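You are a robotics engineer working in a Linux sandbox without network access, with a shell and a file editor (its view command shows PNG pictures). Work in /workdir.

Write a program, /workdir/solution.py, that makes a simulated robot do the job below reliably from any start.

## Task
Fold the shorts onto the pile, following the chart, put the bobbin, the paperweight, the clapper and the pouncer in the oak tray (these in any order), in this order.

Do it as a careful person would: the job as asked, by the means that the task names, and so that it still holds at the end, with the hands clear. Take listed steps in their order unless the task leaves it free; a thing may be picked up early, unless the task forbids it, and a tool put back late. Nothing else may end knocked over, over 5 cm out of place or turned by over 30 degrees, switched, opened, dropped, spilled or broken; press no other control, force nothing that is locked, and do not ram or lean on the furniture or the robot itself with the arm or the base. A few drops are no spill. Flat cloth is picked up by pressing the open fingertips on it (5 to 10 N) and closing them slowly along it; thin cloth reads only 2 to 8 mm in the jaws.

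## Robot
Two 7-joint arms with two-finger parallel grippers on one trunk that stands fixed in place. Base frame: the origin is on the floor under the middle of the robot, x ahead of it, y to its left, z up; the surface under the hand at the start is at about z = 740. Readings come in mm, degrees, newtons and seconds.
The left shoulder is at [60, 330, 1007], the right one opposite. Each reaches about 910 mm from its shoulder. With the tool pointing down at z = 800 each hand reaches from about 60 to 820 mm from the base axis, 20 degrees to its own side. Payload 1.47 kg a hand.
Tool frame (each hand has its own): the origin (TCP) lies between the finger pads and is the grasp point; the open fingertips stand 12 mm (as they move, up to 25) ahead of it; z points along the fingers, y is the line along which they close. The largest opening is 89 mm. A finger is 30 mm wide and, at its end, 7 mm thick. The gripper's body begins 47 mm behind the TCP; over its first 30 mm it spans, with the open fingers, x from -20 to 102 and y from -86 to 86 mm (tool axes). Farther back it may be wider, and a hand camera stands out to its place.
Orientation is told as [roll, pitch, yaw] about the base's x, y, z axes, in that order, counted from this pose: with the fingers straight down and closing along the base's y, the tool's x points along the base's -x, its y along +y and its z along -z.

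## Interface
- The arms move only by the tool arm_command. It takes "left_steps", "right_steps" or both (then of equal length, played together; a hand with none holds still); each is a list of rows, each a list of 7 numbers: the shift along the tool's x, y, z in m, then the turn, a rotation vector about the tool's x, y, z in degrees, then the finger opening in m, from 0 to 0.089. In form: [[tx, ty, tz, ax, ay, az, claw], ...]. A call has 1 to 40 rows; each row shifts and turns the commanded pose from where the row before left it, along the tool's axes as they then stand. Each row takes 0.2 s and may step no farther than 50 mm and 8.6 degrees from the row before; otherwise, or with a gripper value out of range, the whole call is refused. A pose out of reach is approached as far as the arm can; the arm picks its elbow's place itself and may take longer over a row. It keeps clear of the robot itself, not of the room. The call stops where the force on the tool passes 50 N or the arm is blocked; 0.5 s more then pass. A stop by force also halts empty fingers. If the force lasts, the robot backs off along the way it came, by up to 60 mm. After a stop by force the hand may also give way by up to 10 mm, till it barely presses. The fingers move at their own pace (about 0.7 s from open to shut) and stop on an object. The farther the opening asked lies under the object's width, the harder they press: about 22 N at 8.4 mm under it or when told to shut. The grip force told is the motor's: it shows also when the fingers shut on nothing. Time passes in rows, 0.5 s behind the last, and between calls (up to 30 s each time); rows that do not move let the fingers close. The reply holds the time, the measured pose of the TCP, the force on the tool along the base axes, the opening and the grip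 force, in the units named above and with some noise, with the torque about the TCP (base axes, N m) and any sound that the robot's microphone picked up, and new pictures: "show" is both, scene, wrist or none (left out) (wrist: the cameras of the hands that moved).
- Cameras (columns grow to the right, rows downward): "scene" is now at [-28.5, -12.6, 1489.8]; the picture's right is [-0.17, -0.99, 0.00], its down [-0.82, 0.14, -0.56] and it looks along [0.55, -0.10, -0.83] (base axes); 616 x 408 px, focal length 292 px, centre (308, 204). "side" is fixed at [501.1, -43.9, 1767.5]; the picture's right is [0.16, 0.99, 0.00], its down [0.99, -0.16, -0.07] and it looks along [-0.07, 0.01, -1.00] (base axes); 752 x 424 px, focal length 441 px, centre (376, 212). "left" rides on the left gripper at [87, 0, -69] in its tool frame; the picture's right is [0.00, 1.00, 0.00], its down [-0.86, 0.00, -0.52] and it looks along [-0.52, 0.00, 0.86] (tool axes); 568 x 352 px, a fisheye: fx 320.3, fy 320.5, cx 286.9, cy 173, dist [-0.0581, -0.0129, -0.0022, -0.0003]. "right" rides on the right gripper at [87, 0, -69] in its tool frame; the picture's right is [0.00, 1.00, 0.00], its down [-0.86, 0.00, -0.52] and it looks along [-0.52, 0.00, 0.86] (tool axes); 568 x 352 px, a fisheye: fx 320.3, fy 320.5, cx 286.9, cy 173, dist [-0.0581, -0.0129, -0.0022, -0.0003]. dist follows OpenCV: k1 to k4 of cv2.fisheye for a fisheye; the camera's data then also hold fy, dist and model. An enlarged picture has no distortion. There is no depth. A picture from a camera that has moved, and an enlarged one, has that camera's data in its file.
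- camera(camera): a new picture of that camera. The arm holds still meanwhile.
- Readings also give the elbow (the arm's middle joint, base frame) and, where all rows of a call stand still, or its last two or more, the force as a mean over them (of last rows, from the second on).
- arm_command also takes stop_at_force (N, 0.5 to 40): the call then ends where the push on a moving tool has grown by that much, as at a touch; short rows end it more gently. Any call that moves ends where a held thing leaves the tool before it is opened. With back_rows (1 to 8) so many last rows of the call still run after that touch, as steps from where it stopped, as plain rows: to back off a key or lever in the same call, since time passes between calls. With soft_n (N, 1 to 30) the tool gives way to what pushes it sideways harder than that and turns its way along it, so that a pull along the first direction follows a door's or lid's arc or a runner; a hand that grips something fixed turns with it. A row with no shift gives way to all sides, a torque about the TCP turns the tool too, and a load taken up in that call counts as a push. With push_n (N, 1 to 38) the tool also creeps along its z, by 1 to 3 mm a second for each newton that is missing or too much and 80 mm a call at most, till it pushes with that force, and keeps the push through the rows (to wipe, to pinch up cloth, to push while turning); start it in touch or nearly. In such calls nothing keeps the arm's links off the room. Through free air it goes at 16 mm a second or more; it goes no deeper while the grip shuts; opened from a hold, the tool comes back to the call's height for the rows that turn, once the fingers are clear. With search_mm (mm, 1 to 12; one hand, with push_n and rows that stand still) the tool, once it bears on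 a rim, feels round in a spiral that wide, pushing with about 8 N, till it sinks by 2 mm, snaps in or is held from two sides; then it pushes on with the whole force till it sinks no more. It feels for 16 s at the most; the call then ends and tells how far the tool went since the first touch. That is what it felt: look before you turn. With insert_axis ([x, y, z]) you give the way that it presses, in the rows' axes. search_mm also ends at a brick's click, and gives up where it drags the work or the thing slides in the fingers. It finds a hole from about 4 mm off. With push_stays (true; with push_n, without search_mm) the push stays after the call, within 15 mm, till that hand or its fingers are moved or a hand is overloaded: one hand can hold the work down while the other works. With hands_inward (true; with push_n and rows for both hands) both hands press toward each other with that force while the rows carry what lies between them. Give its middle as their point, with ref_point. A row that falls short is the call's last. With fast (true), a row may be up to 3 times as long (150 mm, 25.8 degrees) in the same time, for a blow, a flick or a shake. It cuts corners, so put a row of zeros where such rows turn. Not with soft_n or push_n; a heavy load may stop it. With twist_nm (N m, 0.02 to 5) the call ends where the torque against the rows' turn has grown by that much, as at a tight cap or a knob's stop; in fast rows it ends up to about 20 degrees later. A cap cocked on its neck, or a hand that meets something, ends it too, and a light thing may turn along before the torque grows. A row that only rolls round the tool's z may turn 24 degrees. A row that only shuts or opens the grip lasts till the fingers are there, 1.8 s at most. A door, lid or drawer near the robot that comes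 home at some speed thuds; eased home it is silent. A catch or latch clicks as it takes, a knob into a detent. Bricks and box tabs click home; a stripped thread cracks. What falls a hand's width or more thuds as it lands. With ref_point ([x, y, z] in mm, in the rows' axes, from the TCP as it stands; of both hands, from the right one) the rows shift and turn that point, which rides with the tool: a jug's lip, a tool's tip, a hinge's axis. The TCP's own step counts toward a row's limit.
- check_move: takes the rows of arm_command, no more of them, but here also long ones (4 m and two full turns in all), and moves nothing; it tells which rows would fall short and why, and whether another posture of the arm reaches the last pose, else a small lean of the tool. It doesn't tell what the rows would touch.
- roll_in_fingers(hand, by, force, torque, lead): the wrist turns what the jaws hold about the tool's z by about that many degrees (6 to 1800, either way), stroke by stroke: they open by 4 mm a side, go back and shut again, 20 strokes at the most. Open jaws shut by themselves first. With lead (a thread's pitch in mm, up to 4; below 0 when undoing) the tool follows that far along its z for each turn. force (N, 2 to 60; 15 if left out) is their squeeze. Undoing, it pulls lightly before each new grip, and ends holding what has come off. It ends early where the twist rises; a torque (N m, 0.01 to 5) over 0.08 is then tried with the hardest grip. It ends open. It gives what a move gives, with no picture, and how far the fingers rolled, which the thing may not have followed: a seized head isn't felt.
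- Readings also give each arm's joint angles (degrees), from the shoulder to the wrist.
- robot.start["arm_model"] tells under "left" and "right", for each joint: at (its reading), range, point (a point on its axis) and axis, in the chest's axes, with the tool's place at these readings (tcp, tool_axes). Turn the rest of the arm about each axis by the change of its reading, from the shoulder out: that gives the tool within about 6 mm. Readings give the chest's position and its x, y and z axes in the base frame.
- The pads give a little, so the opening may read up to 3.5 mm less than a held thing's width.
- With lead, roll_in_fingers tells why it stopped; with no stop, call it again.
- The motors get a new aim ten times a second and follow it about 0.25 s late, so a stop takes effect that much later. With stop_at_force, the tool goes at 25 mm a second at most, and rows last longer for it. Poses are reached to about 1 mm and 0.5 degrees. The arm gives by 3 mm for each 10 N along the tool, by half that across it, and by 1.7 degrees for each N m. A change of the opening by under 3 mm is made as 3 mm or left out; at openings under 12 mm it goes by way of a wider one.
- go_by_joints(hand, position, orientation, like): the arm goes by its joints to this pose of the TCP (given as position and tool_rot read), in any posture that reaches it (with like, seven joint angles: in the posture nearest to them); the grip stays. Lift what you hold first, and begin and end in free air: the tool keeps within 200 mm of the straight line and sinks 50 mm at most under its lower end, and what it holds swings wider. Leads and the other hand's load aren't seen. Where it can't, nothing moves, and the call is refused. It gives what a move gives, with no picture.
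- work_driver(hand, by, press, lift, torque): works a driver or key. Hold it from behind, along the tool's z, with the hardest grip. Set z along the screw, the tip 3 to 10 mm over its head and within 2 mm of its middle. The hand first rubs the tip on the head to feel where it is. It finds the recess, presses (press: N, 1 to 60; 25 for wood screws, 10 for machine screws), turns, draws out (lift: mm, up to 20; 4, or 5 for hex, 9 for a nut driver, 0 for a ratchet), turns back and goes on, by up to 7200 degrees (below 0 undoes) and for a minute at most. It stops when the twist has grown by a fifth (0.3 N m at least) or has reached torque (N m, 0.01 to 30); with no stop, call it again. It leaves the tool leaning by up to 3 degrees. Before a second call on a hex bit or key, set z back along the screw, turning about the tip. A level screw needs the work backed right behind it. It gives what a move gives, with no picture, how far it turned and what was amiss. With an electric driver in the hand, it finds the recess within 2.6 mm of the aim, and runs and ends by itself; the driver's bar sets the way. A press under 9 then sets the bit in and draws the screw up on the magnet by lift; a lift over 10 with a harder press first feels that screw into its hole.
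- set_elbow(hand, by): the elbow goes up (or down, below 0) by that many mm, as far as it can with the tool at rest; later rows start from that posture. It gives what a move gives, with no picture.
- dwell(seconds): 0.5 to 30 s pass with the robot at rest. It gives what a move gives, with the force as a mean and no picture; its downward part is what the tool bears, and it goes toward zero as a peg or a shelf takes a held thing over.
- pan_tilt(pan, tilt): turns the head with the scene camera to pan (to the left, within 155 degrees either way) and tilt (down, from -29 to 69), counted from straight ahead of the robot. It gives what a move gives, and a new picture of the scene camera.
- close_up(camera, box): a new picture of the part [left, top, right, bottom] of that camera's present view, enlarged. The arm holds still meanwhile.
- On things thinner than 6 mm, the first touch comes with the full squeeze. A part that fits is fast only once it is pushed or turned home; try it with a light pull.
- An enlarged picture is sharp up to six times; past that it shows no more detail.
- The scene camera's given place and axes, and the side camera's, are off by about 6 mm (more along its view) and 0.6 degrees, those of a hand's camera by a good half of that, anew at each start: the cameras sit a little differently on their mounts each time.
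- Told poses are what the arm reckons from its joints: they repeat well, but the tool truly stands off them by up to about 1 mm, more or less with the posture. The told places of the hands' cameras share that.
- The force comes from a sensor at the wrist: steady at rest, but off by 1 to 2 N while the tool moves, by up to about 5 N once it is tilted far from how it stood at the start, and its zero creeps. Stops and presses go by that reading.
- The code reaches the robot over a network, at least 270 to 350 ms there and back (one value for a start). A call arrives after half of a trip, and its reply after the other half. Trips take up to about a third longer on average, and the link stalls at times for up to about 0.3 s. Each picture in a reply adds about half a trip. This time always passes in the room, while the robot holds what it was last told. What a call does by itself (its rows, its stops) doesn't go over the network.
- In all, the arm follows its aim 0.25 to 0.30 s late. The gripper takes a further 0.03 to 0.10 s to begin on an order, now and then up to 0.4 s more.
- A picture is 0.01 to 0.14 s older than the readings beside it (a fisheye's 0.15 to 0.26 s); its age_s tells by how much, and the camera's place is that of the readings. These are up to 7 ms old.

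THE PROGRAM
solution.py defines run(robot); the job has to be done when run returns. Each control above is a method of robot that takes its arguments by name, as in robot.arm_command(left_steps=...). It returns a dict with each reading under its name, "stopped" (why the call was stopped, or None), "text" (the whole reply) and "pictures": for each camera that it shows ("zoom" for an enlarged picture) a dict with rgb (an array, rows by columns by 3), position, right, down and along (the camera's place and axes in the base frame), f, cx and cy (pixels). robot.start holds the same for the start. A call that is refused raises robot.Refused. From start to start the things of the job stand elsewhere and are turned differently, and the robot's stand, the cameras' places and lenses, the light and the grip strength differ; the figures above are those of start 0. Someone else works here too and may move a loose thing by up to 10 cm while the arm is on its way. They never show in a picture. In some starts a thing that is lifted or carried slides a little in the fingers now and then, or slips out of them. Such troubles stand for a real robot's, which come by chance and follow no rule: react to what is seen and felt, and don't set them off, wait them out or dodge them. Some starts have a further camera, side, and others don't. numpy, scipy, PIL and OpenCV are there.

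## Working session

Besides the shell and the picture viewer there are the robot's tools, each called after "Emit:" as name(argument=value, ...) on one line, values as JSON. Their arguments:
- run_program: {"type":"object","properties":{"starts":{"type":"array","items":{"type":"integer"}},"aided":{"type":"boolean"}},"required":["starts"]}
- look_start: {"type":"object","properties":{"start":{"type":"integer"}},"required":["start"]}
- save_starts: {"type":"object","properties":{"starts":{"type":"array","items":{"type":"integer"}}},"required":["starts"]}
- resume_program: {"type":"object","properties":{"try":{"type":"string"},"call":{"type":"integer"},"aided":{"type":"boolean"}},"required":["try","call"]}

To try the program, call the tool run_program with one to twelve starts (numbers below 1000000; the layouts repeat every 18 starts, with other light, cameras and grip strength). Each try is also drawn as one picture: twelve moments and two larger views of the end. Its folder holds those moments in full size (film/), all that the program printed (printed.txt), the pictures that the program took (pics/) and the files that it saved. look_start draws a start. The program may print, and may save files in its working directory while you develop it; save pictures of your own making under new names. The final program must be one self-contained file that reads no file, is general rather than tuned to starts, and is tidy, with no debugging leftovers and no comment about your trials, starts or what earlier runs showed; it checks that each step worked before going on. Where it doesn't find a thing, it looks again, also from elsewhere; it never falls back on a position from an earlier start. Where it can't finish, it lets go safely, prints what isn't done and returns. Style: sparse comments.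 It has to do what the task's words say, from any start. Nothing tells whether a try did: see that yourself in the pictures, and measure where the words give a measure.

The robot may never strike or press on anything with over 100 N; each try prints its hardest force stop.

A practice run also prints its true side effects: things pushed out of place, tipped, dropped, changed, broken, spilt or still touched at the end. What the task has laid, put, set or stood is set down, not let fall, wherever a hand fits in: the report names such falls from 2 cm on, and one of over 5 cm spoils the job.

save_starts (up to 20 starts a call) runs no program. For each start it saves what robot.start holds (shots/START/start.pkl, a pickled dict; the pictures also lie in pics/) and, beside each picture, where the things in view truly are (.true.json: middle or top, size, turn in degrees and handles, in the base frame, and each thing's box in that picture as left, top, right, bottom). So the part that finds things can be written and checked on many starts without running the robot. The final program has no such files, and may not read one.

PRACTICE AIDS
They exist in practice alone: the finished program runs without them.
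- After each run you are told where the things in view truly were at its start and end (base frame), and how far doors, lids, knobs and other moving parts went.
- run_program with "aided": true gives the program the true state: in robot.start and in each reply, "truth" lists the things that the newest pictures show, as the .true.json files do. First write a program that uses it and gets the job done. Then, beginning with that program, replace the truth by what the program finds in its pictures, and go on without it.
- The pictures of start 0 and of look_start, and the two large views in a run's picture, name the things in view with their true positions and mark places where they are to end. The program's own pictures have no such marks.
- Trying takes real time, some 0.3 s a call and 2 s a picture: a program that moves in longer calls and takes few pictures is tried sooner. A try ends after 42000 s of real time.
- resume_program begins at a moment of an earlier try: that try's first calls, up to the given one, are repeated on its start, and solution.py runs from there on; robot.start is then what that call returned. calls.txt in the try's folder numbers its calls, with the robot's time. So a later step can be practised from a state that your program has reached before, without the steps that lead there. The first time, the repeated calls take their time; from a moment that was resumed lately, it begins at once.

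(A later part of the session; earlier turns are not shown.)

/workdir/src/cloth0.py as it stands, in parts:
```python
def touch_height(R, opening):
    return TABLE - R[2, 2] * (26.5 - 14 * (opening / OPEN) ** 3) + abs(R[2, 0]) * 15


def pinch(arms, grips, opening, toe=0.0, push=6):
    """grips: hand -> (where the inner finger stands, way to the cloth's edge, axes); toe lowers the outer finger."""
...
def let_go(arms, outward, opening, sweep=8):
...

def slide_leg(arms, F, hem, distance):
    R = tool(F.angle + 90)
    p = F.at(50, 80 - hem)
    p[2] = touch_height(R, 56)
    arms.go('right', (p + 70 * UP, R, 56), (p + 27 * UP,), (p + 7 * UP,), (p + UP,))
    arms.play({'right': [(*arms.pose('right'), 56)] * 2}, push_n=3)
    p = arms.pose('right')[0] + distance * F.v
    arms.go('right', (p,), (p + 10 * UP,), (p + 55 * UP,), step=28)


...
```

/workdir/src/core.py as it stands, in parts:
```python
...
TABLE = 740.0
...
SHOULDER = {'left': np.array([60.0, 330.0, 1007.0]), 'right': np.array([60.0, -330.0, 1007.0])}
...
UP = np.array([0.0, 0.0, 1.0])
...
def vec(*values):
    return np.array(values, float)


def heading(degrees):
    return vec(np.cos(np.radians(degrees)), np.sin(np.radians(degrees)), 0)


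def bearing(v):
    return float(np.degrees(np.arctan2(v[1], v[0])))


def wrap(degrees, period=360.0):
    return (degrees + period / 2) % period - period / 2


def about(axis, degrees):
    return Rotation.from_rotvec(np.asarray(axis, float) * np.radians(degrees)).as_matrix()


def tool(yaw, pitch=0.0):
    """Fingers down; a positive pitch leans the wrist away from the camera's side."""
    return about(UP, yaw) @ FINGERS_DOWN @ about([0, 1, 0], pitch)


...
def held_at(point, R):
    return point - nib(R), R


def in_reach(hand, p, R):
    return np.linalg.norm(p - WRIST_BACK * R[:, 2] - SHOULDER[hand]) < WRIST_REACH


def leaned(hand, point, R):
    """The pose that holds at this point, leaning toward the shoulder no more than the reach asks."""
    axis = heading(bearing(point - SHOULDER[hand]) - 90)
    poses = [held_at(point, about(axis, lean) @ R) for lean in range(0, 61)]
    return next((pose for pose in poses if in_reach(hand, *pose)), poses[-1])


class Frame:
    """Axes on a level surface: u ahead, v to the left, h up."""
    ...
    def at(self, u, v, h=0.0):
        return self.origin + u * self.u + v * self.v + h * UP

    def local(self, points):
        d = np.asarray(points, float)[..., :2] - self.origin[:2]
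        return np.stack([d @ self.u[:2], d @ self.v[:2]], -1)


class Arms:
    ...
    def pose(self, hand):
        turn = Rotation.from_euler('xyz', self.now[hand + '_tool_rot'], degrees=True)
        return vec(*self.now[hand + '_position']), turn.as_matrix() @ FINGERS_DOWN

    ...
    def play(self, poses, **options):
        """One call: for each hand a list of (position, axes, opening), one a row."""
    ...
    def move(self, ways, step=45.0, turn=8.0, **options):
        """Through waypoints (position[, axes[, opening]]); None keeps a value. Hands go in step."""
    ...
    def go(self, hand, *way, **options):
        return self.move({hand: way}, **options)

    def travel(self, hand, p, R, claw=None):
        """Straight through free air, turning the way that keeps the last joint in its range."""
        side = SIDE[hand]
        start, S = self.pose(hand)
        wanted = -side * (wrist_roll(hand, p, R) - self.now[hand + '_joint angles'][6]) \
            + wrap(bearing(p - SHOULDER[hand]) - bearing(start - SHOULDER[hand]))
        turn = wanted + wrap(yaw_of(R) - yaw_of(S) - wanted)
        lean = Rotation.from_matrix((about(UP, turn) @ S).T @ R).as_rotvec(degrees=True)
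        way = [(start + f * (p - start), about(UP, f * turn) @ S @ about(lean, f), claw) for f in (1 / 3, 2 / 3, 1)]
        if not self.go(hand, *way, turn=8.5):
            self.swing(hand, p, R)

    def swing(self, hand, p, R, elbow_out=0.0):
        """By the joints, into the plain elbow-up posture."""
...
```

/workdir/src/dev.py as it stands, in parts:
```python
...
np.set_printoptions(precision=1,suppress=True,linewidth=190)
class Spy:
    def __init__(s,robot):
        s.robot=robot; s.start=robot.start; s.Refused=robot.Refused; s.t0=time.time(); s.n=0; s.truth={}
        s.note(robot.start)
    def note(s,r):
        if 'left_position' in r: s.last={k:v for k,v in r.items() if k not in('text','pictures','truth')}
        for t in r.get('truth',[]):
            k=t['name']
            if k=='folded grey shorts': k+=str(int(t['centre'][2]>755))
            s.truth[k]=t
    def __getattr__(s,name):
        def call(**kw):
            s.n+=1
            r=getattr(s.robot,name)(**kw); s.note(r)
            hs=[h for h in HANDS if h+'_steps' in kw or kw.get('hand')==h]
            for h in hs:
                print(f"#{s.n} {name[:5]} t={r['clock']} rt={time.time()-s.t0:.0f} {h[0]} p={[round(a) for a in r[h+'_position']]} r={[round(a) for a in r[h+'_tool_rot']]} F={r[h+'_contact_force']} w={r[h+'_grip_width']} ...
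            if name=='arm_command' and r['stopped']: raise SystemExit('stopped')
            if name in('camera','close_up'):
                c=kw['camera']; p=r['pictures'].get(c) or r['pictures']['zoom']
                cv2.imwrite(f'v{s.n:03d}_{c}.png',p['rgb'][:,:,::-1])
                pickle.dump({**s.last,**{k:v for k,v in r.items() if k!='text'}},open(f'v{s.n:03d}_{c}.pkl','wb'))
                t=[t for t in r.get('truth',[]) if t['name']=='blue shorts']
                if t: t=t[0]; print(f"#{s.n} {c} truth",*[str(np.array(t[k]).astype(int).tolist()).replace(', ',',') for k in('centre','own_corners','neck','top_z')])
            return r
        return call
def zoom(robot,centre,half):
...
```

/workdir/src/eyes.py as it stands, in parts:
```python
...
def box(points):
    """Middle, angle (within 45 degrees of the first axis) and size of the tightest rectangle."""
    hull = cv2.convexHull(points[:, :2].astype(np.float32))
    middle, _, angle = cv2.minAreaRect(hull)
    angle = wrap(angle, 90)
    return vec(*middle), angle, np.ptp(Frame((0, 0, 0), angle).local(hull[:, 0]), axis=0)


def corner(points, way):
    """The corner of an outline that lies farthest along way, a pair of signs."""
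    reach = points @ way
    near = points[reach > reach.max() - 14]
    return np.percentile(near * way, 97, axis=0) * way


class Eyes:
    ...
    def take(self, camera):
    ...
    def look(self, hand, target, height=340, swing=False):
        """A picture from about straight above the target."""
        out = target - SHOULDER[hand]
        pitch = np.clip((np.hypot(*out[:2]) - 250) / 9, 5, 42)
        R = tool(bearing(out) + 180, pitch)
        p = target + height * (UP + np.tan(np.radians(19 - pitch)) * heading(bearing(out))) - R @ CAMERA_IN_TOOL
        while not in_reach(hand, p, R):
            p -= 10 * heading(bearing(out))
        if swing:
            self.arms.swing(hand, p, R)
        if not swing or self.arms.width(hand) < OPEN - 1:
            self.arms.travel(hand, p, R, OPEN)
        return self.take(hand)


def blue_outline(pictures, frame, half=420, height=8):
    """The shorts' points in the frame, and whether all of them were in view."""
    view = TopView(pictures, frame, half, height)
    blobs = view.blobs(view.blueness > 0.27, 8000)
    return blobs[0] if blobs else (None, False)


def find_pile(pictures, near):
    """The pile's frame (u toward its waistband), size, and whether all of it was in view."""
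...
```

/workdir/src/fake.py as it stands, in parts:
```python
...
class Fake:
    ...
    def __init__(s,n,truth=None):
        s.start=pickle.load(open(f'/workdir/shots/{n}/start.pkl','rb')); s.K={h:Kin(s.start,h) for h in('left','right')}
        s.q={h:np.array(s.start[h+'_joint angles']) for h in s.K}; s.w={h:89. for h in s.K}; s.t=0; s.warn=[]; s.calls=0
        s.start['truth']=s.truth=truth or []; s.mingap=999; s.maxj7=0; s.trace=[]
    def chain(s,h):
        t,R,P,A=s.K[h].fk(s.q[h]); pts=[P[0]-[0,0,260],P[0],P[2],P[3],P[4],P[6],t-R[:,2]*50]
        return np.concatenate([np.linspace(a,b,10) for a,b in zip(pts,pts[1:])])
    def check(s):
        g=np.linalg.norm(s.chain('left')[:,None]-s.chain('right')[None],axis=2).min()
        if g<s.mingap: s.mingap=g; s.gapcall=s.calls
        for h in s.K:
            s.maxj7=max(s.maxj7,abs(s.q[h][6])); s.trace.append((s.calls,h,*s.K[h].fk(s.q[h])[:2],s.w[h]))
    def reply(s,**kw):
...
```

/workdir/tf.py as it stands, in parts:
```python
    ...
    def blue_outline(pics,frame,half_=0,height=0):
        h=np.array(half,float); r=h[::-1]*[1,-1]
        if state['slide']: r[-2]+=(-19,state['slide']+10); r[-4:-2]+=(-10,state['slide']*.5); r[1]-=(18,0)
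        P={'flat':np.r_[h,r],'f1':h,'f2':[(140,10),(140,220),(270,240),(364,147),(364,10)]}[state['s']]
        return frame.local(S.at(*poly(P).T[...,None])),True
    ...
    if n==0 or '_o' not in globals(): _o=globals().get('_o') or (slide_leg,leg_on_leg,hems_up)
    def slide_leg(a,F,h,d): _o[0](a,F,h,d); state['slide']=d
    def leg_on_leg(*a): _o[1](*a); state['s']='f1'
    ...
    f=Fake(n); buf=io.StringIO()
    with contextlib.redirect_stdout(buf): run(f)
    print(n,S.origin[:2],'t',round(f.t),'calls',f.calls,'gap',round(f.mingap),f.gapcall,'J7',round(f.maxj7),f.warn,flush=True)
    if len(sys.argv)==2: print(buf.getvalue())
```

View /workdir/view/s.png

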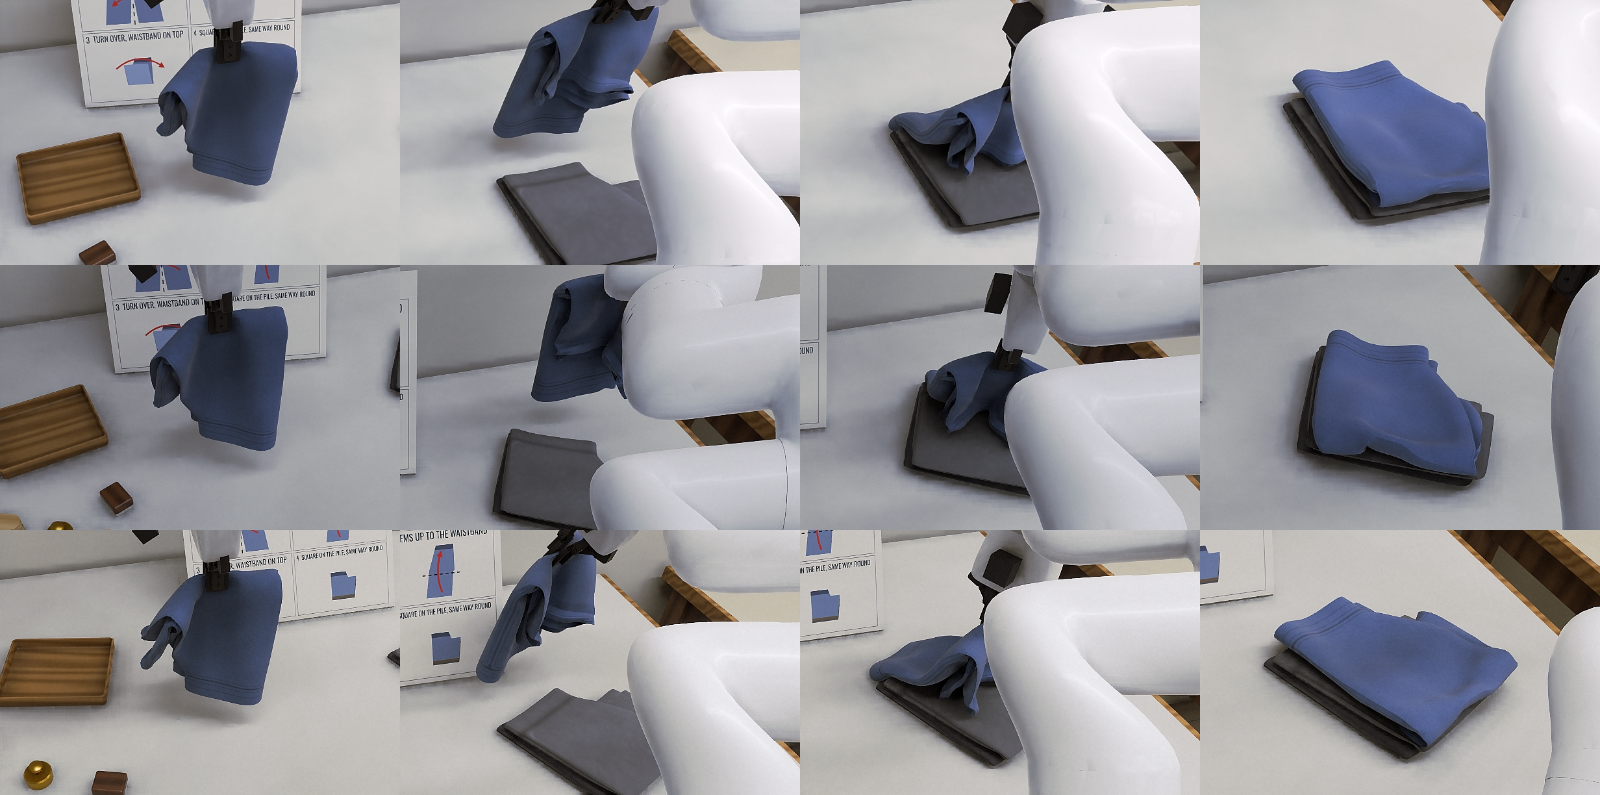

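```bash
cd /workdir; rm -f v0*.pkl; python3 - <<'E'
s=open('src/cloth0.py').read()
a=s.index('def slide_leg'); 
s=s[:a]+'''def slide_leg(arms, F, hem, shift):
    R = tool(F.angle + 90)
    p = F.at(50, 65 - hem)
    p[2] = touch_height(R, 56)
    arms.go('right', (p + 70 * UP, R, 56), (p + 27 * UP,), (p + 7 * UP,), (p + UP,))
    arms.play({'right': [(*arms.pose('right'), 56)] * 2}, push_n=3)
    p = arms.pose('right')[0] + shift
    arms.go('right', (p,), (p + 10 * UP,), (p + 55 * UP,), step=28)


def leg_on_leg(arms, F, hem, waist, length, hem_corner, waist_corner):
    pitch = next((a for a in range(0, 30) if in_reach('left', hem_corner + 20 * F.u + 30 * UP, tool(F.angle + 155, a))), 30)
    Rl = tool(F.angle + 155, pitch)
    Rr = tool(min(F.angle - 15, bearing(waist_corner - SHOULDER['right']) - 12), -10)
    arms.swing('right', waist_corner - 40 * F.u + 10 * F.v + 125 * UP, Rr, elbow_out=55)
    arms.swing('left', hem_corner + 35 * F.u + 190 * F.v + 130 * UP, Rl)
    arms.go('left', (hem_corner + 25 * F.u + 70 * F.v + 90 * UP,))
    held = pinch(arms, {'left': (hem_corner + 26 * F.u + 22 * F.v, Rl[:, 1], Rl),
                        'right': (waist_corner - 18 * F.u + 22 * F.v, -F.v, Rr)}, 46)
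    a, b = hem - 22, waist - 22
    first = max(-b + 13, F.local(held['left'])[1] + 10)
    left = [(first, a - b + 17, 160, 0.9 * pitch, 8), (max(-22, first + 15), a - 18, 172, 0.6 * pitch, 28),
            (max(32, first + 45), a - 16, 185, 0.5 * pitch, 30),
            (b, a - b + 17, 195, 10, 15), (a - 18, 40, 200, 10, 3), (a + 12, 15, 200, 10, 0)]
    right = [(-b + 10, 18), (-22, b - 17), (30, b - 17), (b - 8, 28), (b + 3, 20), (b + 6, 17)]
    arms.move({'left': [held_at(held['left'] + 25 * UP, Rl)]
               + [held_at(F.at(14, v, h), about(F.u, -roll) @ tool(F.angle + yaw, lean)) for v, h, yaw, lean, roll in left],
               'right': [held_at(held['right'] + 6 * UP, Rr)] + [held_at(F.at(length - 15, v, h), Rr) for v, h in right]}, step=35)
    let_go(arms, {'left': F.v, 'right': F.v}, 40)
    arms.move({'left': [(F.at(30, hem + 10, 140),)], 'right': [(F.at(length - 110, waist - 50, 150),)]})
    arms.swing('left', F.at(130, hem + 160, 170), tool(F.angle - 90))


def hems_up(arms, F, hem, crease):
    axes = {'left': tool(F.angle - 90), 'right': tool(F.angle + 90)}
    held = pinch(arms, {'left': (F.at(45, hem - 30), -F.u, axes['left']),
                        'right': (F.at(45, 58), -F.u, axes['right'])}, 62, toe=4)
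    end = 2 * crease - 28

    def ways(path):
        return {hand: [(*leaned(hand, F.at(u, F.local(point)[1], h), axes[hand]), claw) for u, h, claw in path]
                for hand, point in held.items()}
    arms.move(ways([(50, 18, 0), (90, 62, 0), (crease - 7, crease - 37, 0), (crease + 25, crease - 35, 0),
                    (end - 47, 72, 0), (end - 14, 42, 0), (end, 34, 0)]), step=30)
    arms.move(ways([(end, 35, 44), (end + 1, 37, 44), (end + 4, 38, 44), (end + 25, 42, 44), (end + 45, 55, 44),
                    (end + 45, 95, 44), (end + 10, 150, 44)]))
    arms.swing('left', vec(450, 300, 980), tool(180))


def carry(arms, grip, outward, yaw, opening, goal, onward, end_yaw, hang, drag, tilt, toe=0, peek=lambda *a: None):
    R = tool(yaw)
    arms.swing('right', grip + outward * opening / 2 + 130 * UP, R, elbow_out=40 if abs(wrap(yaw)) < 45 else 0)
    t = pinch(arms, {'right': (grip, outward, R)}, opening, toe=toe)['right']
    top = hang + 75
    arms.go('right', *(leaned('right', t - back * outward + h * UP, R)
                       for back, h in ((5, 25), (30, 100), (45, hang - 10), (40, top - 20))), step=30)
    peek(t + 130 * UP, 200)

    def over(back, h, lean):
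        return leaned('right', goal - back * onward + h * UP, about(np.cross(UP, onward), lean) @ tool(end_yaw))
    run = hang + drag
    start = over(run, hang + 45, 0)
    halfway = (t + start[0]) / 2 * (0.9, 1, 0) + (TABLE + top) * UP
    arms.go('right', leaned('right', halfway, tool((yaw + end_yaw) / 2)), start, step=30, turn=7)
    peek(goal - 150 * onward + 100 * UP, 200)
    arms.go('right', over(run, hang - 5, 0), over(run - 45, hang - 30, tilt / 4), over(run / 2, hang / 2, tilt * 0.7), step=30)
    peek(goal - 100 * onward + 50 * UP, 200)
    arms.go('right', over(35, 36, tilt), over(0, 20, tilt), step=30)
    peek(goal - 80 * onward + 20 * UP, 170)
    p, R = arms.pose('right')
    gap = 34 if tilt > 10 else 50
    p = p + 2 * UP + gap / 2 * np.sin(np.radians(tilt)) * 0.6 * UP
    arms.go('right', (p, None, gap), (p + UP,), (p + 2 * UP,), (p + 4 * UP + 12 * onward,), (p + 12 * UP + 35 * onward,),
            (p + 40 * UP + 60 * onward,), (p + 110 * UP + 60 * onward,))
'''
open('src/cloth1.py','w').write(s)
d=open('src/dev.py').read()
d=d.replace("class Spy:","LOG=open('log.txt','w')\ndef log(*a,**k): print(*a,file=LOG,flush=True)\nclass Spy:").replace("print(f","log(f")
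d=d.replace("""q={[int(a) for a in r[h+'_joint angles']]}\"""","""q={[int(a) for a in r[h+'_joint angles']]} ey={r.get(h+'_elbow',[0,0])[1]:.0f}\"""")
d=d.replace("if name=='arm_command' and r['stopped']: raise SystemExit('stopped')","if name=='arm_command' and (r['stopped'] or any('out of reach' in k for k in r)): print('#',s.n,r['stopped'],[k[:200] for k in r if 'reach' in k]); s.bad+=1\n            if s.bad>1: raise SystemExit('stopped')").replace("s.n=0;","s.n=0; s.bad=0;")
open('src/dev.py','w').write(d)
E
cat > src/e8.py <<'E'
VAR={1:dict(ty=-300,fw=20,k='A',d=50,tilt=35,drag=40),3:dict(ty=-315,fw=25,k='A',d=50,tilt=0,drag=40),10:dict(ty=-280,fw=0,k='A',d=60,tilt=35,drag=40),
 5:dict(ty=-290,fw=10,k='A',d=42,tilt=20,drag=40),13:dict(ty=-280,fw=10,k='C',d=35,tilt=30,drag=80),15:dict(k='A',d=55,tilt=35,drag=80),
 2:dict(k='A',d=50,tilt=35,drag=40),4:dict(k='A',d=50,tilt=42,drag=70),9:dict(k='A',d=55,tilt=20,drag=60,toe=4),6:dict(k='C',d=35,tilt=10,drag=110),
 8:dict(k='B',d=55,tilt=30,drag=50,u=235),11:dict(k='B',d=60,tilt=30,drag=50,u=255)}
def run(robot):
    import os
    V=VAR.get(globals().get('n',None) if 'Fake' in globals() else int(os.getcwd().split('start')[-1]),VAR[2])
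    robot=Spy(robot); arms=Arms(robot); eyes=Eyes(arms)
    scene=eyes.take('scene'); G=Frame(vec(500,-200,TABLE),0)
    pts,whole=blue_outline([scene],G)
    lo,hi=pts.min(0),pts.max(0); G=Frame(G.at(lo[0],(lo[1]+hi[1])/2),0); log('coarse',G.origin,whole)
    P,size,whole=find_pile([scene],vec(550,-600,TABLE))
    arms.travel('left',vec(430,300,1020),tool(140))
    P,size,whole=find_pile([eyes.look('right',P.origin,360,swing=True)],P.origin); log('pile',P.origin,P.angle,size,whole,eyes.errors)
    pts,whole=blue_outline([eyes.look('right',G.at(280,0)),eyes.look('right',G.at(70,0))],G)
    hl,hr,wl,wr=(corner(pts,w) for w in((-1,1),(-1,-1),(1,1),(1,-1)))
    F=Frame(G.at(*(hl+hr)/2),G.angle+bearing(hl-hr+wl-wr)-90)
    hem,waist,length=np.linalg.norm(hl-hr)/2,np.linalg.norm(wl-wr)/2,np.linalg.norm(wl+wr-hl-hr)/2
    log('shorts',F.origin,F.angle,hem,waist,length,whole)
    H,W=G.at(*hr),G.at(*wr)
    slide=max(100,V.get('ty',np.interp(H[0],(250,300,350),(-295,-360,-392)))-H[1])
    slide_leg(arms,F,hem,slide*F.v+V.get('fw',np.interp(H[0],(250,350),(20,0)))*F.u)
    pts,whole=blue_outline([eyes.look('right',F.at(280,-110),300),eyes.look('right',F.at(60,-100),300)],F)
    H,W=F.at(*corner(pts,(-1,-1))),F.at(*corner(pts,(1,-1))); log('slid',H,W)
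    leg_on_leg(arms,F,hem,waist,length,H,W)
    pts,whole=blue_outline([eyes.look('right',F.at(270,110),300,swing=True),eyes.look('right',F.at(80,120),300)],F)
    log('fold1',pts.min(0),pts.max(0),len(pts),whole,[corner(pts,w) for w in((-1,1),(-1,-1),(1,1),(1,-1))])
    arms.go('right',(F.at(20,30,130),tool(F.angle+90),62))
    hems_up(arms,F,hem,155 if V['k']=='C' else 145)
    pts,whole=blue_outline([eyes.look('right',F.at(240,115),320)],F,height=15)
    log('fold2',pts.min(0),pts.max(0),pts.mean(0),len(pts),whole)
    cu,cv=pts.mean(0); mu=(pts[:,0].min()+pts[:,0].max())/2; d=V['d']; peek=lambda c,h:zoom(robot,c,h)
    if V['k']=='A':
        u=cu-4; edge=pts[np.abs(pts[:,0]-u)<15][:,1].min()
        carry(arms,F.at(u,edge+d),-F.v,F.angle+360,d+22,P.at(u-mu,112-d),P.v,P.angle+180,230-d+8,V['drag'],V['tilt'],V.get('toe',0),peek)
    elif V['k']=='B':
        u=V['u']; edge=pts[np.abs(pts[:,0]-u)<15][:,1].max()
        carry(arms,F.at(u,edge-d),F.v,F.angle+180,d+20,P.at(u-mu,112-(edge-d-8)),-P.v,P.angle+180,edge-d+15,V['drag'],V['tilt'],V.get('toe',0),peek)
    else:
        v=cv-3; edge=pts[np.abs(pts[:,1]-v)<15][:,0].min()
        carry(arms,F.at(edge+d+5,v),-F.u,F.angle+270,60,P.at(-86,8),-P.u,P.angle+90,190,V['drag'],V['tilt'],0,peek)
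    pts,whole=blue_outline([eyes.look('right',P.origin,340,swing=True)],P)
    log('laid',pts.min(0),pts.max(0),box(pts),whole); print('laid',pts.min(0),pts.max(0),whole)
    arms.go('right',(P.at(-150,-100,300),tool(190)))
    zoom(robot,P.origin,170)
E
cat src/core.py src/eyes.py src/cloth1.py src/dev.py src/e8.py > solution.py
python3 - <<'E'
s=open('src/fake.py').read()
s=s.replace("s.mingap=999;","s.mingap=999; s.maxy=0;").replace("        for h in s.K:\n            s.maxj7","        y=s.chain('left')[:,1].max()\n        if y>s.maxy and s.calls>2: s.maxy=y; s.ycall=s.calls\n        for h in s.K:\n            s.maxj7")
open('src/fake.py','w').write(s)
s=open('tf.py').read()
s=s.replace("'J7'","'y',round(f.maxy),f.ycall,'J7'").replace("r[-2]+=(-19,state['slide']+10)","r[-2]+=(-12+state['fw'],state['slide'])").replace("state['slide']=d","state['slide']=d[1]; state['fw']=d[0]").replace("print(buf.getvalue())","print(open('log.txt').read())")
s=s.replace("with contextlib.redirect_stdout(buf): run(f)","try:\n        with contextlib.redirect_stdout(buf): run(f)\n    except SystemExit: pass")
open('tf.py','w').write(s)
E
python3 tf.py 1 3 10 5 13 15 2 4 9 6 8 11 17
```

```text
1 [ 253. -250.] t 125 calls 54 gap 152 33 y 447 3 J7 166 []
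3 [ 253. -250.] t 126 calls 54 gap 152 33 y 401 3 J7 166 []
10 [ 253. -250.] t 126 calls 54 gap 152 33 y 371 24 J7 166 []
5 [ 253. -200.] t 125 calls 54 gap 152 31 y 427 3 J7 162 []
13 [ 253. -150.] t 128 calls 54 gap 152 31 y 407 23 J7 153 []
15 [ 303. -300.] t 124 calls 54 gap 152 31 y 359 17 J7 167 []
2 [ 403. -250.] t 124 calls 54 gap 143 21 y 355 17 J7 158 []
4 [ 403. -250.] t 125 calls 54 gap 143 21 y 386 3 J7 158 [(49, 'right', 7, 6, [764.0, -535.0, 930.0], [7.0, 71.0, -44.0, 29.0, -2.0, 83.0, 30.0])]
9 [ 403. -250.] t 123 calls 54 gap 143 21 y 393 3 J7 159 [(53, 'right', 7, 19, [539.0, -804.0, 1071.0], [-43.0, 55.0, -8.0, 18.0, 7.0, 106.0, -56.0])]
6 [ 303. -100.] t 128 calls 54 gap 152 31 y 383 21 J7 158 []
8 [ 353. -250.] t 120 calls 54 gap 152 31 y 428 3 J7 152 [(49, 'right', 5, 16, [571.0, -737.0, 857.0], [-50.0, 67.0, 10.0, 32.0, 12.0, 100.0, -44.0])]
11 [ 353. -250.] t 121 calls 54 gap 152 31 y 352 17 J7 152 [(49, 'right', 5, 14, [546.0, -774.0, 857.0], [-55.0, 66.0, 16.0, 36.0, 8.0, 96.0, -43.0])]
17 [ 403. -250.] t 124 calls 54 gap 143 21 y 355 17 J7 158 []
```

```bash
cd /workdir; python3 - <<'E'
s=open('src/core.py').read()
s=s.replace('''def leaned(hand''','''def drawn_in(hand, p, R):
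    """The pose, moved toward the shoulder as far as the reach asks."""
    while not in_reach(hand, p, R):
        p = p - 5 * heading(bearing(p - SHOULDER[hand]))
    return p, R


def leaned(hand''')
open('src/core.py','w').write(s)
s=open('src/eyes.py').read()
s=s.replace('''        while not in_reach(hand, p, R):
            p -= 10 * heading(bearing(out))
''','''        p, R = drawn_in(hand, p, R)
''')
open('src/eyes.py','w').write(s)
s=open('src/cloth1.py').read()
s=s.replace("(p + 40 * UP + 60 * onward,), (p + 110 * UP + 60 * onward,))","drawn_in('right', p + 40 * UP + 55 * onward, R), drawn_in('right', p + 110 * UP + 55 * onward, R))")
open('src/cloth1.py','w').write(s)
s=open('src/e8.py').read()
s=s.replace("k='B',d=55,tilt=30","k='B',d=55,tilt=10").replace("k='B',d=60,tilt=30","k='B',d=60,tilt=0").replace("arms.go('right',(P.at(-150,-100,300),tool(190)))","arms.go('right',drawn_in('right',P.at(-150,-100,300),tool(190)))")
open('src/e8.py','w').write(s)
E
cat src/core.py src/eyes.py src/cloth1.py src/dev.py src/e8.py > solution.py; python3 tf.py 4 9 8 11
```

```text
4 [ 403. -250.] t 125 calls 54 gap 143 21 y 386 3 J7 158 []
9 [ 403. -250.] t 123 calls 54 gap 143 21 y 393 3 J7 159 []
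8 [ 353. -250.] t 121 calls 54 gap 152 31 y 428 3 J7 152 []
11 [ 353. -250.] t 121 calls 54 gap 152 31 y 352 17 J7 152 []
```

Emit:
run_program(starts=[1,3,10,5,13,15,2,4,9,6,8,11], aided=true)

```text
start 1: the program ran to its end; ended at 123 s after 54 calls; force stops 0; side effects: none; picture: runs/013_start1/film.png
truly, at the start (base frame, mm): blue shorts middle [434.0, -250.0, 743.0], its own corners (two of the hem, then the upper outer ends) [[253.0, -10.0, 748.0], [253.0, -490.0, 748.0], [617.0, -398.0, 748.0], [616.0, -105.0, 752.0]], the middle of its top edge [617.0, -250.0, 742.0], 100% lying open; bobbin middle [446.0, 242.0, 760.0], turned -55.0 degrees; hem tray top [539.0, 93.0, 744.0], turned -95.0 degrees; paperweight middle [258.0, 30.0, 758.0], turned -90.0 degrees; clapper middle [298.0, 309.0, 756.0], turned 156.0 degrees; pouncer middle [391.0, 156.0, 753.0], turned -107.0 degrees; oak tray middle [539.0, 93.0, 752.0], turned -95.0 degrees; folding chart middle [767.0, -268.0, 873.0], turned -78.0 degrees
truly, at the end (base frame, mm): blue shorts middle [463.0, -659.0, 786.0], its own corners (two of the hem, then the upper outer ends) [[439.0, -786.0, 790.0], [425.0, -780.0, 782.0], [374.0, -713.0, 796.0], [392.0, -728.0, 776.0]], the middle of its top edge [422.0, -644.0, 772.0], 27% lying open; bobbin middle [446.0, 242.0, 760.0], turned -55.0 degrees; hem tray top [539.0, 93.0, 744.0], turned -95.0 degrees; paperweight middle [257.0, 33.0, 758.0], turned -90.0 degrees; clapper middle [298.0, 309.0, 756.0], turned 156.0 degrees; pouncer middle [391.0, 156.0, 753.0], turned -107.0 degrees; oak tray middle [539.0, 93.0, 752.0], turned -95.0 degrees; folded grey shorts middle [472.0, -652.0, 763.0], turned -73.0 degrees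; folded grey shorts middle [464.0, -644.0, 747.0], turned -76.0 degrees
laid [-116. -133.] [80. 97.] False

start 3: the program ran to its end; ended at 128 s after 54 calls; force stops 0; side effects: none; picture: runs/013_start3/film.png
truly, at the start (base frame, mm): blue shorts middle [434.0, -250.0, 743.0], its own corners (two of the hem, then the upper outer ends) [[253.0, -10.0, 748.0], [253.0, -490.0, 748.0], [617.0, -398.0, 748.0], [616.0, -105.0, 752.0]], the middle of its top edge [617.0, -250.0, 742.0], 100% lying open; bobbin middle [378.0, 143.0, 760.0], turned 88.0 degrees; hem tray top [540.0, 141.0, 744.0], turned -84.0 degrees; paperweight middle [282.0, 30.0, 758.0], turned 72.0 degrees; clapper middle [318.0, 250.0, 756.0], turned 100.0 degrees; pouncer middle [386.0, 30.0, 753.0], turned -114.0 degrees; oak tray middle [540.0, 141.0, 752.0], turned -84.0 degrees; folding chart middle [747.0, -139.0, 873.0], turned -89.0 degrees
truly, at the end (base frame, mm): blue shorts middle [409.0, -658.0, 782.0], its own corners (two of the hem, then the upper outer ends) [[349.0, -774.0, 788.0], [333.0, -773.0, 781.0], [303.0, -675.0, 796.0], [307.0, -687.0, 778.0]], the middle of its top edge [342.0, -567.0, 771.0], 28% lying open; bobbin middle [378.0, 143.0, 760.0], turned 88.0 degrees; hem tray top [540.0, 141.0, 744.0], turned -84.0 degrees; paperweight middle [282.0, 32.0, 758.0], turned 71.0 degrees; clapper middle [318.0, 250.0, 756.0], turned 100.0 degrees; pouncer middle [386.0, 30.0, 753.0], turned -114.0 degrees; oak tray middle [540.0, 141.0, 752.0], turned -84.0 degrees; folded grey shorts middle [415.0, -662.0, 763.0], turned -99.0 degrees; folded grey shorts middle [413.0, -652.0, 747.0], turned -101.0 degrees
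laid [-114. -139.] [ 92. 106.] False

start 10: the program ran to its end; ended at 127 s after 54 calls; force stops 0; side effects: none; picture: runs/013_start10/film.png
truly, at the start (base frame, mm): blue shorts middle [434.0, -250.0, 743.0], its own corners (two of the hem, then the upper outer ends) [[253.0, -10.0, 748.0], [253.0, -490.0, 748.0], [617.0, -398.0, 748.0], [616.0, -105.0, 752.0]], the middle of its top edge [617.0, -250.0, 742.0], 100% lying open; bobbin middle [292.0, 184.0, 760.0], turned -69.0 degrees; hem tray top [528.0, 114.0, 744.0], turned -84.0 degrees; paperweight middle [375.0, 146.0, 758.0], turned 171.0 degrees; clapper middle [282.0, 78.0, 756.0], turned 121.0 degrees; pouncer middle [390.0, 65.0, 753.0], turned -93.0 degrees; oak tray middle [528.0, 114.0, 752.0], turned -84.0 degrees; folding chart middle [731.0, -186.0, 873.0], turned -89.0 degrees
truly, at the end (base frame, mm): blue shorts middle [391.0, -676.0, 785.0], its own corners (two of the hem, then the upper outer ends) [[354.0, -795.0, 794.0], [328.0, -781.0, 778.0], [293.0, -717.0, 803.0], [312.0, -715.0, 771.0]], the middle of its top edge [315.0, -648.0, 772.0], 27% lying open; bobbin middle [292.0, 184.0, 760.0], turned -69.0 degrees; hem tray top [528.0, 114.0, 744.0], turned -84.0 degrees; paperweight middle [375.0, 146.0, 758.0], turned 171.0 degrees; clapper middle [282.0, 78.0, 756.0], turned 121.0 degrees; pouncer middle [390.0, 65.0, 753.0], turned -93.0 degrees; oak tray middle [528.0, 114.0, 752.0], turned -84.0 degrees; folded grey shorts middle [400.0, -672.0, 763.0], turned -87.0 degrees; folded grey shorts middle [396.0, -674.0, 747.0], turned -90.0 degrees
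laid [-127. -138.] [89. 97.] False

start 5: the program ran to its end; ended at 130 s after 54 calls; force stops 0; side effects: none; picture: runs/013_start5/film.png
truly, at the start (base frame, mm): blue shorts middle [434.0, -200.0, 743.0], its own corners (two of the hem, then the upper outer ends) [[253.0, 40.0, 748.0], [253.0, -440.0, 748.0], [617.0, -348.0, 748.0], [616.0, -55.0, 752.0]], the middle of its top edge [617.0, -200.0, 742.0], 100% lying open; bobbin middle [433.0, 58.0, 760.0], turned 95.0 degrees; hem tray top [587.0, 152.0, 744.0], turned -102.0 degrees; paperweight middle [354.0, 246.0, 758.0], turned -18.0 degrees; clapper middle [276.0, 143.0, 756.0], turned -56.0 degrees; pouncer middle [278.0, 247.0, 753.0], turned -2.0 degrees; oak tray middle [587.0, 152.0, 752.0], turned -102.0 degrees; folding chart middle [808.0, -287.0, 873.0], turned -89.0 degrees
truly, at the end (base frame, mm): blue shorts middle [523.0, -545.0, 781.0], its own corners (two of the hem, then the upper outer ends) [[467.0, -660.0, 788.0], [454.0, -673.0, 780.0], [417.0, -567.0, 788.0], [427.0, -588.0, 781.0]], the middle of its top edge [430.0, -450.0, 772.0], 30% lying open; bobbin middle [433.0, 58.0, 760.0], turned 95.0 degrees; hem tray top [587.0, 152.0, 744.0], turned -102.0 degrees; paperweight middle [354.0, 246.0, 758.0], turned -18.0 degrees; clapper middle [276.0, 143.0, 756.0], turned -56.0 degrees; pouncer middle [278.0, 247.0, 753.0], turned -2.0 degrees; oak tray middle [587.0, 152.0, 752.0], turned -102.0 degrees; folded grey shorts middle [535.0, -554.0, 763.0], turned -87.0 degrees; folded grey shorts middle [531.0, -555.0, 747.0], turned -89.0 degrees
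laid [-118. -130.] [ 86. 103.] True

start 13: the program ran to its end; ended at 124 s after 54 calls; force stops 0; side effects: none; picture: runs/013_start13/film.png
truly, at the start (base frame, mm): blue shorts middle [434.0, -150.0, 743.0], its own corners (two of the hem, then the upper outer ends) [[253.0, 90.0, 748.0], [253.0, -390.0, 748.0], [617.0, -298.0, 748.0], [616.0, -5.0, 752.0]], the middle of its top edge [617.0, -150.0, 742.0], 100% lying open; bobbin middle [333.0, 326.0, 760.0], turned 126.0 degrees; hem tray top [509.0, 187.0, 744.0], turned -107.0 degrees; paperweight middle [256.0, 205.0, 758.0], turned 108.0 degrees; clapper middle [367.0, 164.0, 756.0], turned 81.0 degrees; pouncer middle [541.0, 386.0, 753.0], turned 0.0 degrees; oak tray middle [509.0, 187.0, 752.0], turned -107.0 degrees
truly, at the end (base frame, mm): blue shorts middle [443.0, -550.0, 781.0], its own corners (two of the hem, then the upper outer ends) [[493.0, -650.0, 772.0], [513.0, -663.0, 769.0], [555.0, -597.0, 771.0], [561.0, -591.0, 787.0]], the middle of its top edge [561.0, -455.0, 783.0], 31% lying open; bobbin middle [333.0, 326.0, 760.0], turned 126.0 degrees; hem tray top [510.0, 189.0, 744.0], turned -106.0 degrees; paperweight middle [256.0, 205.0, 758.0], turned 108.0 degrees; clapper middle [367.0, 164.0, 756.0], turned 81.0 degrees; pouncer middle [541.0, 386.0, 753.0], turned 0.0 degrees; oak tray middle [510.0, 189.0, 752.0], turned -106.0 degrees; folded grey shorts middle [456.0, -561.0, 763.0], turned -86.0 degrees; folded grey shorts middle [453.0, -561.0, 747.0], turned -88.0 degrees
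laid [-113. -115.] [116. 104.] True

start 15: the program ran to its end; ended at 121 s after 54 calls; force stops 0; side effects: none; picture: runs/013_start15/film.png
truly, at the start (base frame, mm): blue shorts middle [484.0, -300.0, 743.0], its own corners (two of the hem, then the upper outer ends) [[303.0, -60.0, 748.0], [303.0, -540.0, 748.0], [667.0, -448.0, 748.0], [666.0, -155.0, 752.0]], the middle of its top edge [667.0, -300.0, 742.0], 100% lying open; bobbin middle [400.0, 245.0, 760.0], turned 10.0 degrees; hem tray top [581.0, 76.0, 744.0], turned -92.0 degrees; paperweight middle [421.0, 136.0, 758.0], turned 8.0 degrees; clapper middle [344.0, 58.0, 756.0], turned 87.0 degrees; pouncer middle [410.0, -30.0, 753.0], turned -77.0 degrees; oak tray middle [581.0, 76.0, 752.0], turned -92.0 degrees; folding chart middle [801.0, -224.0, 873.0], turned -85.0 degrees
truly, at the end (base frame, mm): blue shorts middle [454.0, -720.0, 783.0], its own corners (two of the hem, then the upper outer ends) [[389.0, -826.0, 787.0], [364.0, -824.0, 776.0], [356.0, -745.0, 795.0], [346.0, -744.0, 778.0]], the middle of its top edge [391.0, -676.0, 772.0], 28% lying open; bobbin middle [400.0, 245.0, 760.0], turned 10.0 degrees; hem tray top [581.0, 76.0, 744.0], turned -92.0 degrees; paperweight middle [421.0, 136.0, 758.0], turned 8.0 degrees; clapper middle [344.0, 58.0, 756.0], turned 87.0 degrees; pouncer middle [410.0, -30.0, 753.0], turned -77.0 degrees; oak tray middle [581.0, 76.0, 752.0], turned -92.0 degrees; folded grey shorts middle [457.0, -725.0, 763.0], turned -101.0 degrees; folded grey shorts middle [457.0, -712.0, 747.0], turned -104.0 degrees
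laid [-115. -128.] [ 96. 106.] True

start 2: the program ran to its end; ended at 126 s after 54 calls; force stops 0; side effects: none; picture: runs/013_start2/film.png
truly, at the start (base frame, mm): blue shorts middle [584.0, -250.0, 743.0], its own corners (two of the hem, then the upper outer ends) [[403.0, -10.0, 748.0], [403.0, -490.0, 748.0], [767.0, -397.0, 748.0], [766.0, -105.0, 752.0]], the middle of its top edge [767.0, -250.0, 742.0], 100% lying open; bobbin middle [426.0, 171.0, 760.0], turned 2.0 degrees; hem tray top [678.0, 69.0, 744.0], turned -83.0 degrees; paperweight middle [584.0, 249.0, 758.0], turned 89.0 degrees; clapper middle [453.0, 265.0, 756.0], turned 145.0 degrees; pouncer middle [501.0, 56.0, 753.0], turned 24.0 degrees; oak tray middle [678.0, 69.0, 752.0], turned -83.0 degrees
truly, at the end (base frame, mm): blue shorts middle [585.0, -673.0, 786.0], its own corners (two of the hem, then the upper outer ends) [[543.0, -773.0, 811.0], [513.0, -773.0, 787.0], [472.0, -704.0, 793.0], [513.0, -731.0, 772.0]], the middle of its top edge [555.0, -655.0, 772.0], 26% lying open; bobbin middle [426.0, 171.0, 760.0], turned 2.0 degrees; hem tray top [679.0, 79.0, 744.0], turned -84.0 degrees; paperweight middle [584.0, 249.0, 758.0], turned 89.0 degrees; clapper middle [453.0, 265.0, 756.0], turned 145.0 degrees; pouncer middle [501.0, 56.0, 753.0], turned 24.0 degrees; folded grey shorts middle [594.0, -663.0, 763.0], turned -87.0 degrees; folded grey shorts middle [591.0, -665.0, 747.0], turned -89.0 degrees; oak tray middle [679.0, 79.0, 752.0], turned -84.0 degrees
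laid [-123. -136.] [85. 81.] True

start 4: the program ran to its end; ended at 126 s after 54 calls; force stops 0; side effects: none; picture: runs/013_start4/film.png
truly, at the start (base frame, mm): blue shorts middle [584.0, -250.0, 743.0], its own corners (two of the hem, then the upper outer ends) [[403.0, -10.0, 748.0], [403.0, -490.0, 748.0], [767.0, -397.0, 748.0], [766.0, -105.0, 752.0]], the middle of its top edge [767.0, -250.0, 742.0], 100% lying open; bobbin middle [463.0, 47.0, 760.0], turned -86.0 degrees; hem tray top [742.0, 126.0, 744.0], turned -79.0 degrees; paperweight middle [511.0, 117.0, 758.0], turned 116.0 degrees; clapper middle [550.0, 228.0, 756.0], turned -106.0 degrees; pouncer middle [555.0, 22.0, 753.0], turned -65.0 degrees
truly, at the end (base frame, mm): blue shorts middle [716.0, -674.0, 782.0], its own corners (two of the hem, then the upper outer ends) [[632.0, -766.0, 790.0], [619.0, -778.0, 767.0], [608.0, -671.0, 793.0], [610.0, -691.0, 787.0]], the middle of its top edge [645.0, -569.0, 772.0], 28% lying open; bobbin middle [463.0, 47.0, 760.0], turned -86.0 degrees; hem tray top [742.0, 126.0, 744.0], turned -79.0 degrees; paperweight middle [511.0, 117.0, 758.0], turned 116.0 degrees; clapper middle [550.0, 228.0, 756.0], turned -106.0 degrees; pouncer middle [555.0, 22.0, 753.0], turned -65.0 degrees; folded grey shorts middle [706.0, -669.0, 763.0], turned -120.0 degrees; folded grey shorts middle [717.0, -648.0, 747.0], turned -123.0 degrees; oak tray middle [742.0, 126.0, 752.0], turned -79.0 degrees
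laid [-104. -136.] [125. 114.] True

start 9: the program ran to its end; ended at 125 s after 54 calls; force stops 0; side effects: none; picture: runs/013_start9/film.png
truly, at the start (base frame, mm): blue shorts middle [584.0, -250.0, 743.0], its own corners (two of the hem, then the upper outer ends) [[403.0, -10.0, 748.0], [403.0, -490.0, 748.0], [767.0, -397.0, 748.0], [766.0, -105.0, 752.0]], the middle of its top edge [767.0, -250.0, 742.0], 100% lying open; bobbin middle [615.0, 217.0, 760.0], turned 84.0 degrees; hem tray top [758.0, 95.0, 744.0], turned -101.0 degrees; paperweight middle [543.0, 128.0, 758.0], turned -93.0 degrees; clapper middle [431.0, 162.0, 756.0], turned 104.0 degrees; pouncer middle [498.0, 23.0, 753.0], turned -18.0 degrees
truly, at the end (base frame, mm): blue shorts middle [619.0, -664.0, 782.0], its own corners (two of the hem, then the upper outer ends) [[633.0, -782.0, 791.0], [642.0, -812.0, 770.0], [549.0, -746.0, 794.0], [571.0, -756.0, 782.0]], the middle of its top edge [489.0, -648.0, 771.0], 30% lying open; bobbin middle [615.0, 217.0, 760.0], turned 84.0 degrees; hem tray top [758.0, 95.0, 744.0], turned -101.0 degrees; paperweight middle [543.0, 128.0, 758.0], turned -93.0 degrees; clapper middle [431.0, 162.0, 756.0], turned 104.0 degrees; pouncer middle [498.0, 23.0, 753.0], turned -18.0 degrees; folded grey shorts middle [624.0, -669.0, 763.0], turned -62.0 degrees; folded grey shorts middle [608.0, -655.0, 747.0], turned -65.0 degrees; oak tray middle [758.0, 95.0, 752.0], turned -101.0 degrees
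laid [-119. -140.] [104. 107.] True

start 6: the program ran to its end; ended at 122 s after 54 calls; force stops 0; side effects: none; picture: runs/013_start6/film.png
truly, at the start (base frame, mm): blue shorts middle [484.0, -100.0, 743.0], its own corners (two of the hem, then the upper outer ends) [[303.0, 140.0, 748.0], [303.0, -340.0, 748.0], [667.0, -248.0, 748.0], [666.0, 45.0, 752.0]], the middle of its top edge [667.0, -100.0, 742.0], 100% lying open; bobbin middle [385.0, 346.0, 760.0], turned -13.0 degrees; hem tray top [636.0, 224.0, 744.0], turned 13.0 degrees; paperweight middle [486.0, 402.0, 758.0], turned -41.0 degrees; clapper middle [315.0, 399.0, 756.0], turned 79.0 degrees; pouncer middle [443.0, 270.0, 753.0], turned 169.0 degrees; oak tray middle [636.0, 224.0, 752.0], turned 13.0 degrees
truly, at the end (base frame, mm): blue shorts middle [483.0, -497.0, 782.0], its own corners (two of the hem, then the upper outer ends) [[524.0, -571.0, 772.0], [560.0, -594.0, 772.0], [592.0, -548.0, 766.0], [604.0, -541.0, 786.0]], the middle of its top edge [603.0, -405.0, 779.0], 31% lying open; bobbin middle [385.0, 346.0, 760.0], turned -13.0 degrees; hem tray top [636.0, 224.0, 744.0], turned 13.0 degrees; paperweight middle [486.0, 402.0, 758.0], turned -41.0 degrees; clapper middle [315.0, 399.0, 756.0], turned 79.0 degrees; pouncer middle [443.0, 270.0, 753.0], turned 169.0 degrees; oak tray middle [636.0, 224.0, 752.0], turned 13.0 degrees; folded grey shorts middle [490.0, -506.0, 763.0], turned -81.0 degrees; folded grey shorts middle [487.0, -503.0, 747.0], turned -84.0 degrees
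laid [-110. -106.] [130. 110.] False

start 8: the program ran to its end; ended at 122 s after 54 calls; force stops 0; side effects: none; picture: runs/013_start8/film.png
truly, at the start (base frame, mm): blue shorts middle [534.0, -250.0, 743.0], its own corners (two of the hem, then the upper outer ends) [[353.0, -10.0, 748.0], [353.0, -490.0, 748.0], [717.0, -397.0, 748.0], [716.0, -105.0, 752.0]], the middle of its top edge [717.0, -250.0, 742.0], 100% lying open; bobbin middle [368.0, 228.0, 760.0], turned -150.0 degrees; hem tray top [629.0, 81.0, 744.0], turned -102.0 degrees; paperweight middle [459.0, 57.0, 758.0], turned -20.0 degrees; clapper middle [413.0, 150.0, 756.0], turned 168.0 degrees; pouncer middle [472.0, 281.0, 753.0], turned 14.0 degrees; oak tray middle [629.0, 81.0, 752.0], turned -102.0 degrees
truly, at the end (base frame, mm): blue shorts middle [490.0, -582.0, 770.0], its own corners (two of the hem, then the upper outer ends) [[575.0, -744.0, 772.0], [612.0, -728.0, 790.0], [361.0, -508.0, 762.0], [344.0, -498.0, 749.0]], the middle of its top edge [460.0, -416.0, 746.0], 39% lying open; bobbin middle [368.0, 228.0, 760.0], turned -150.0 degrees; hem tray top [567.0, -600.0, 791.0], turned -90.0 degrees; paperweight middle [459.0, 57.0, 758.0], turned -20.0 degrees; clapper middle [413.0, 150.0, 756.0], turned 168.0 degrees; pouncer middle [472.0, 281.0, 753.0], turned 14.0 degrees; oak tray middle [568.0, -601.0, 799.0], turned -90.0 degrees; folded grey shorts middle [569.0, -623.0, 763.0], turned -88.0 degrees; folded grey shorts middle [565.0, -623.0, 747.0], turned -91.0 degrees
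laid [-214. -128.] [ 44. 184.] False

start 11: the program ran to its end; ended at 124 s after 54 calls; force stops 0; side effects: none; picture: runs/013_start11/film.png
truly, at the start (base frame, mm): blue shorts middle [534.0, -250.0, 743.0], its own corners (two of the hem, then the upper outer ends) [[353.0, -10.0, 748.0], [353.0, -490.0, 748.0], [717.0, -397.0, 748.0], [716.0, -105.0, 752.0]], the middle of its top edge [717.0, -250.0, 742.0], 100% lying open; bobbin middle [508.0, 251.0, 760.0], turned 10.0 degrees; hem tray top [650.0, 84.0, 744.0], turned -105.0 degrees; paperweight middle [501.0, 153.0, 758.0], turned 173.0 degrees; clapper middle [395.0, 170.0, 756.0], turned 23.0 degrees; pouncer middle [391.0, 16.0, 753.0], turned -95.0 degrees; oak tray middle [650.0, 84.0, 752.0], turned -105.0 degrees
truly, at the end (base frame, mm): blue shorts middle [525.0, -565.0, 776.0], its own corners (two of the hem, then the upper outer ends) [[570.0, -696.0, 797.0], [600.0, -691.0, 790.0], [584.0, -442.0, 746.0], [564.0, -420.0, 776.0]], the middle of its top edge [565.0, -420.0, 741.0], 27% lying open; bobbin middle [508.0, 251.0, 760.0], turned 10.0 degrees; hem tray top [640.0, 32.0, 744.0], turned -97.0 degrees; paperweight middle [501.0, 153.0, 758.0], turned 173.0 degrees; clapper middle [395.0, 170.0, 756.0], turned 23.0 degrees; pouncer middle [392.0, 24.0, 753.0], turned -109.0 degrees; folded grey shorts middle [545.0, -664.0, 763.0], turned -92.0 degrees; folded grey shorts middle [540.0, -661.0, 747.0], turned -95.0 degrees; oak tray middle [640.0, 32.0, 752.0], turned -97.0 degrees
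laid [-106.  -85.] [ 54. 223.] False
```

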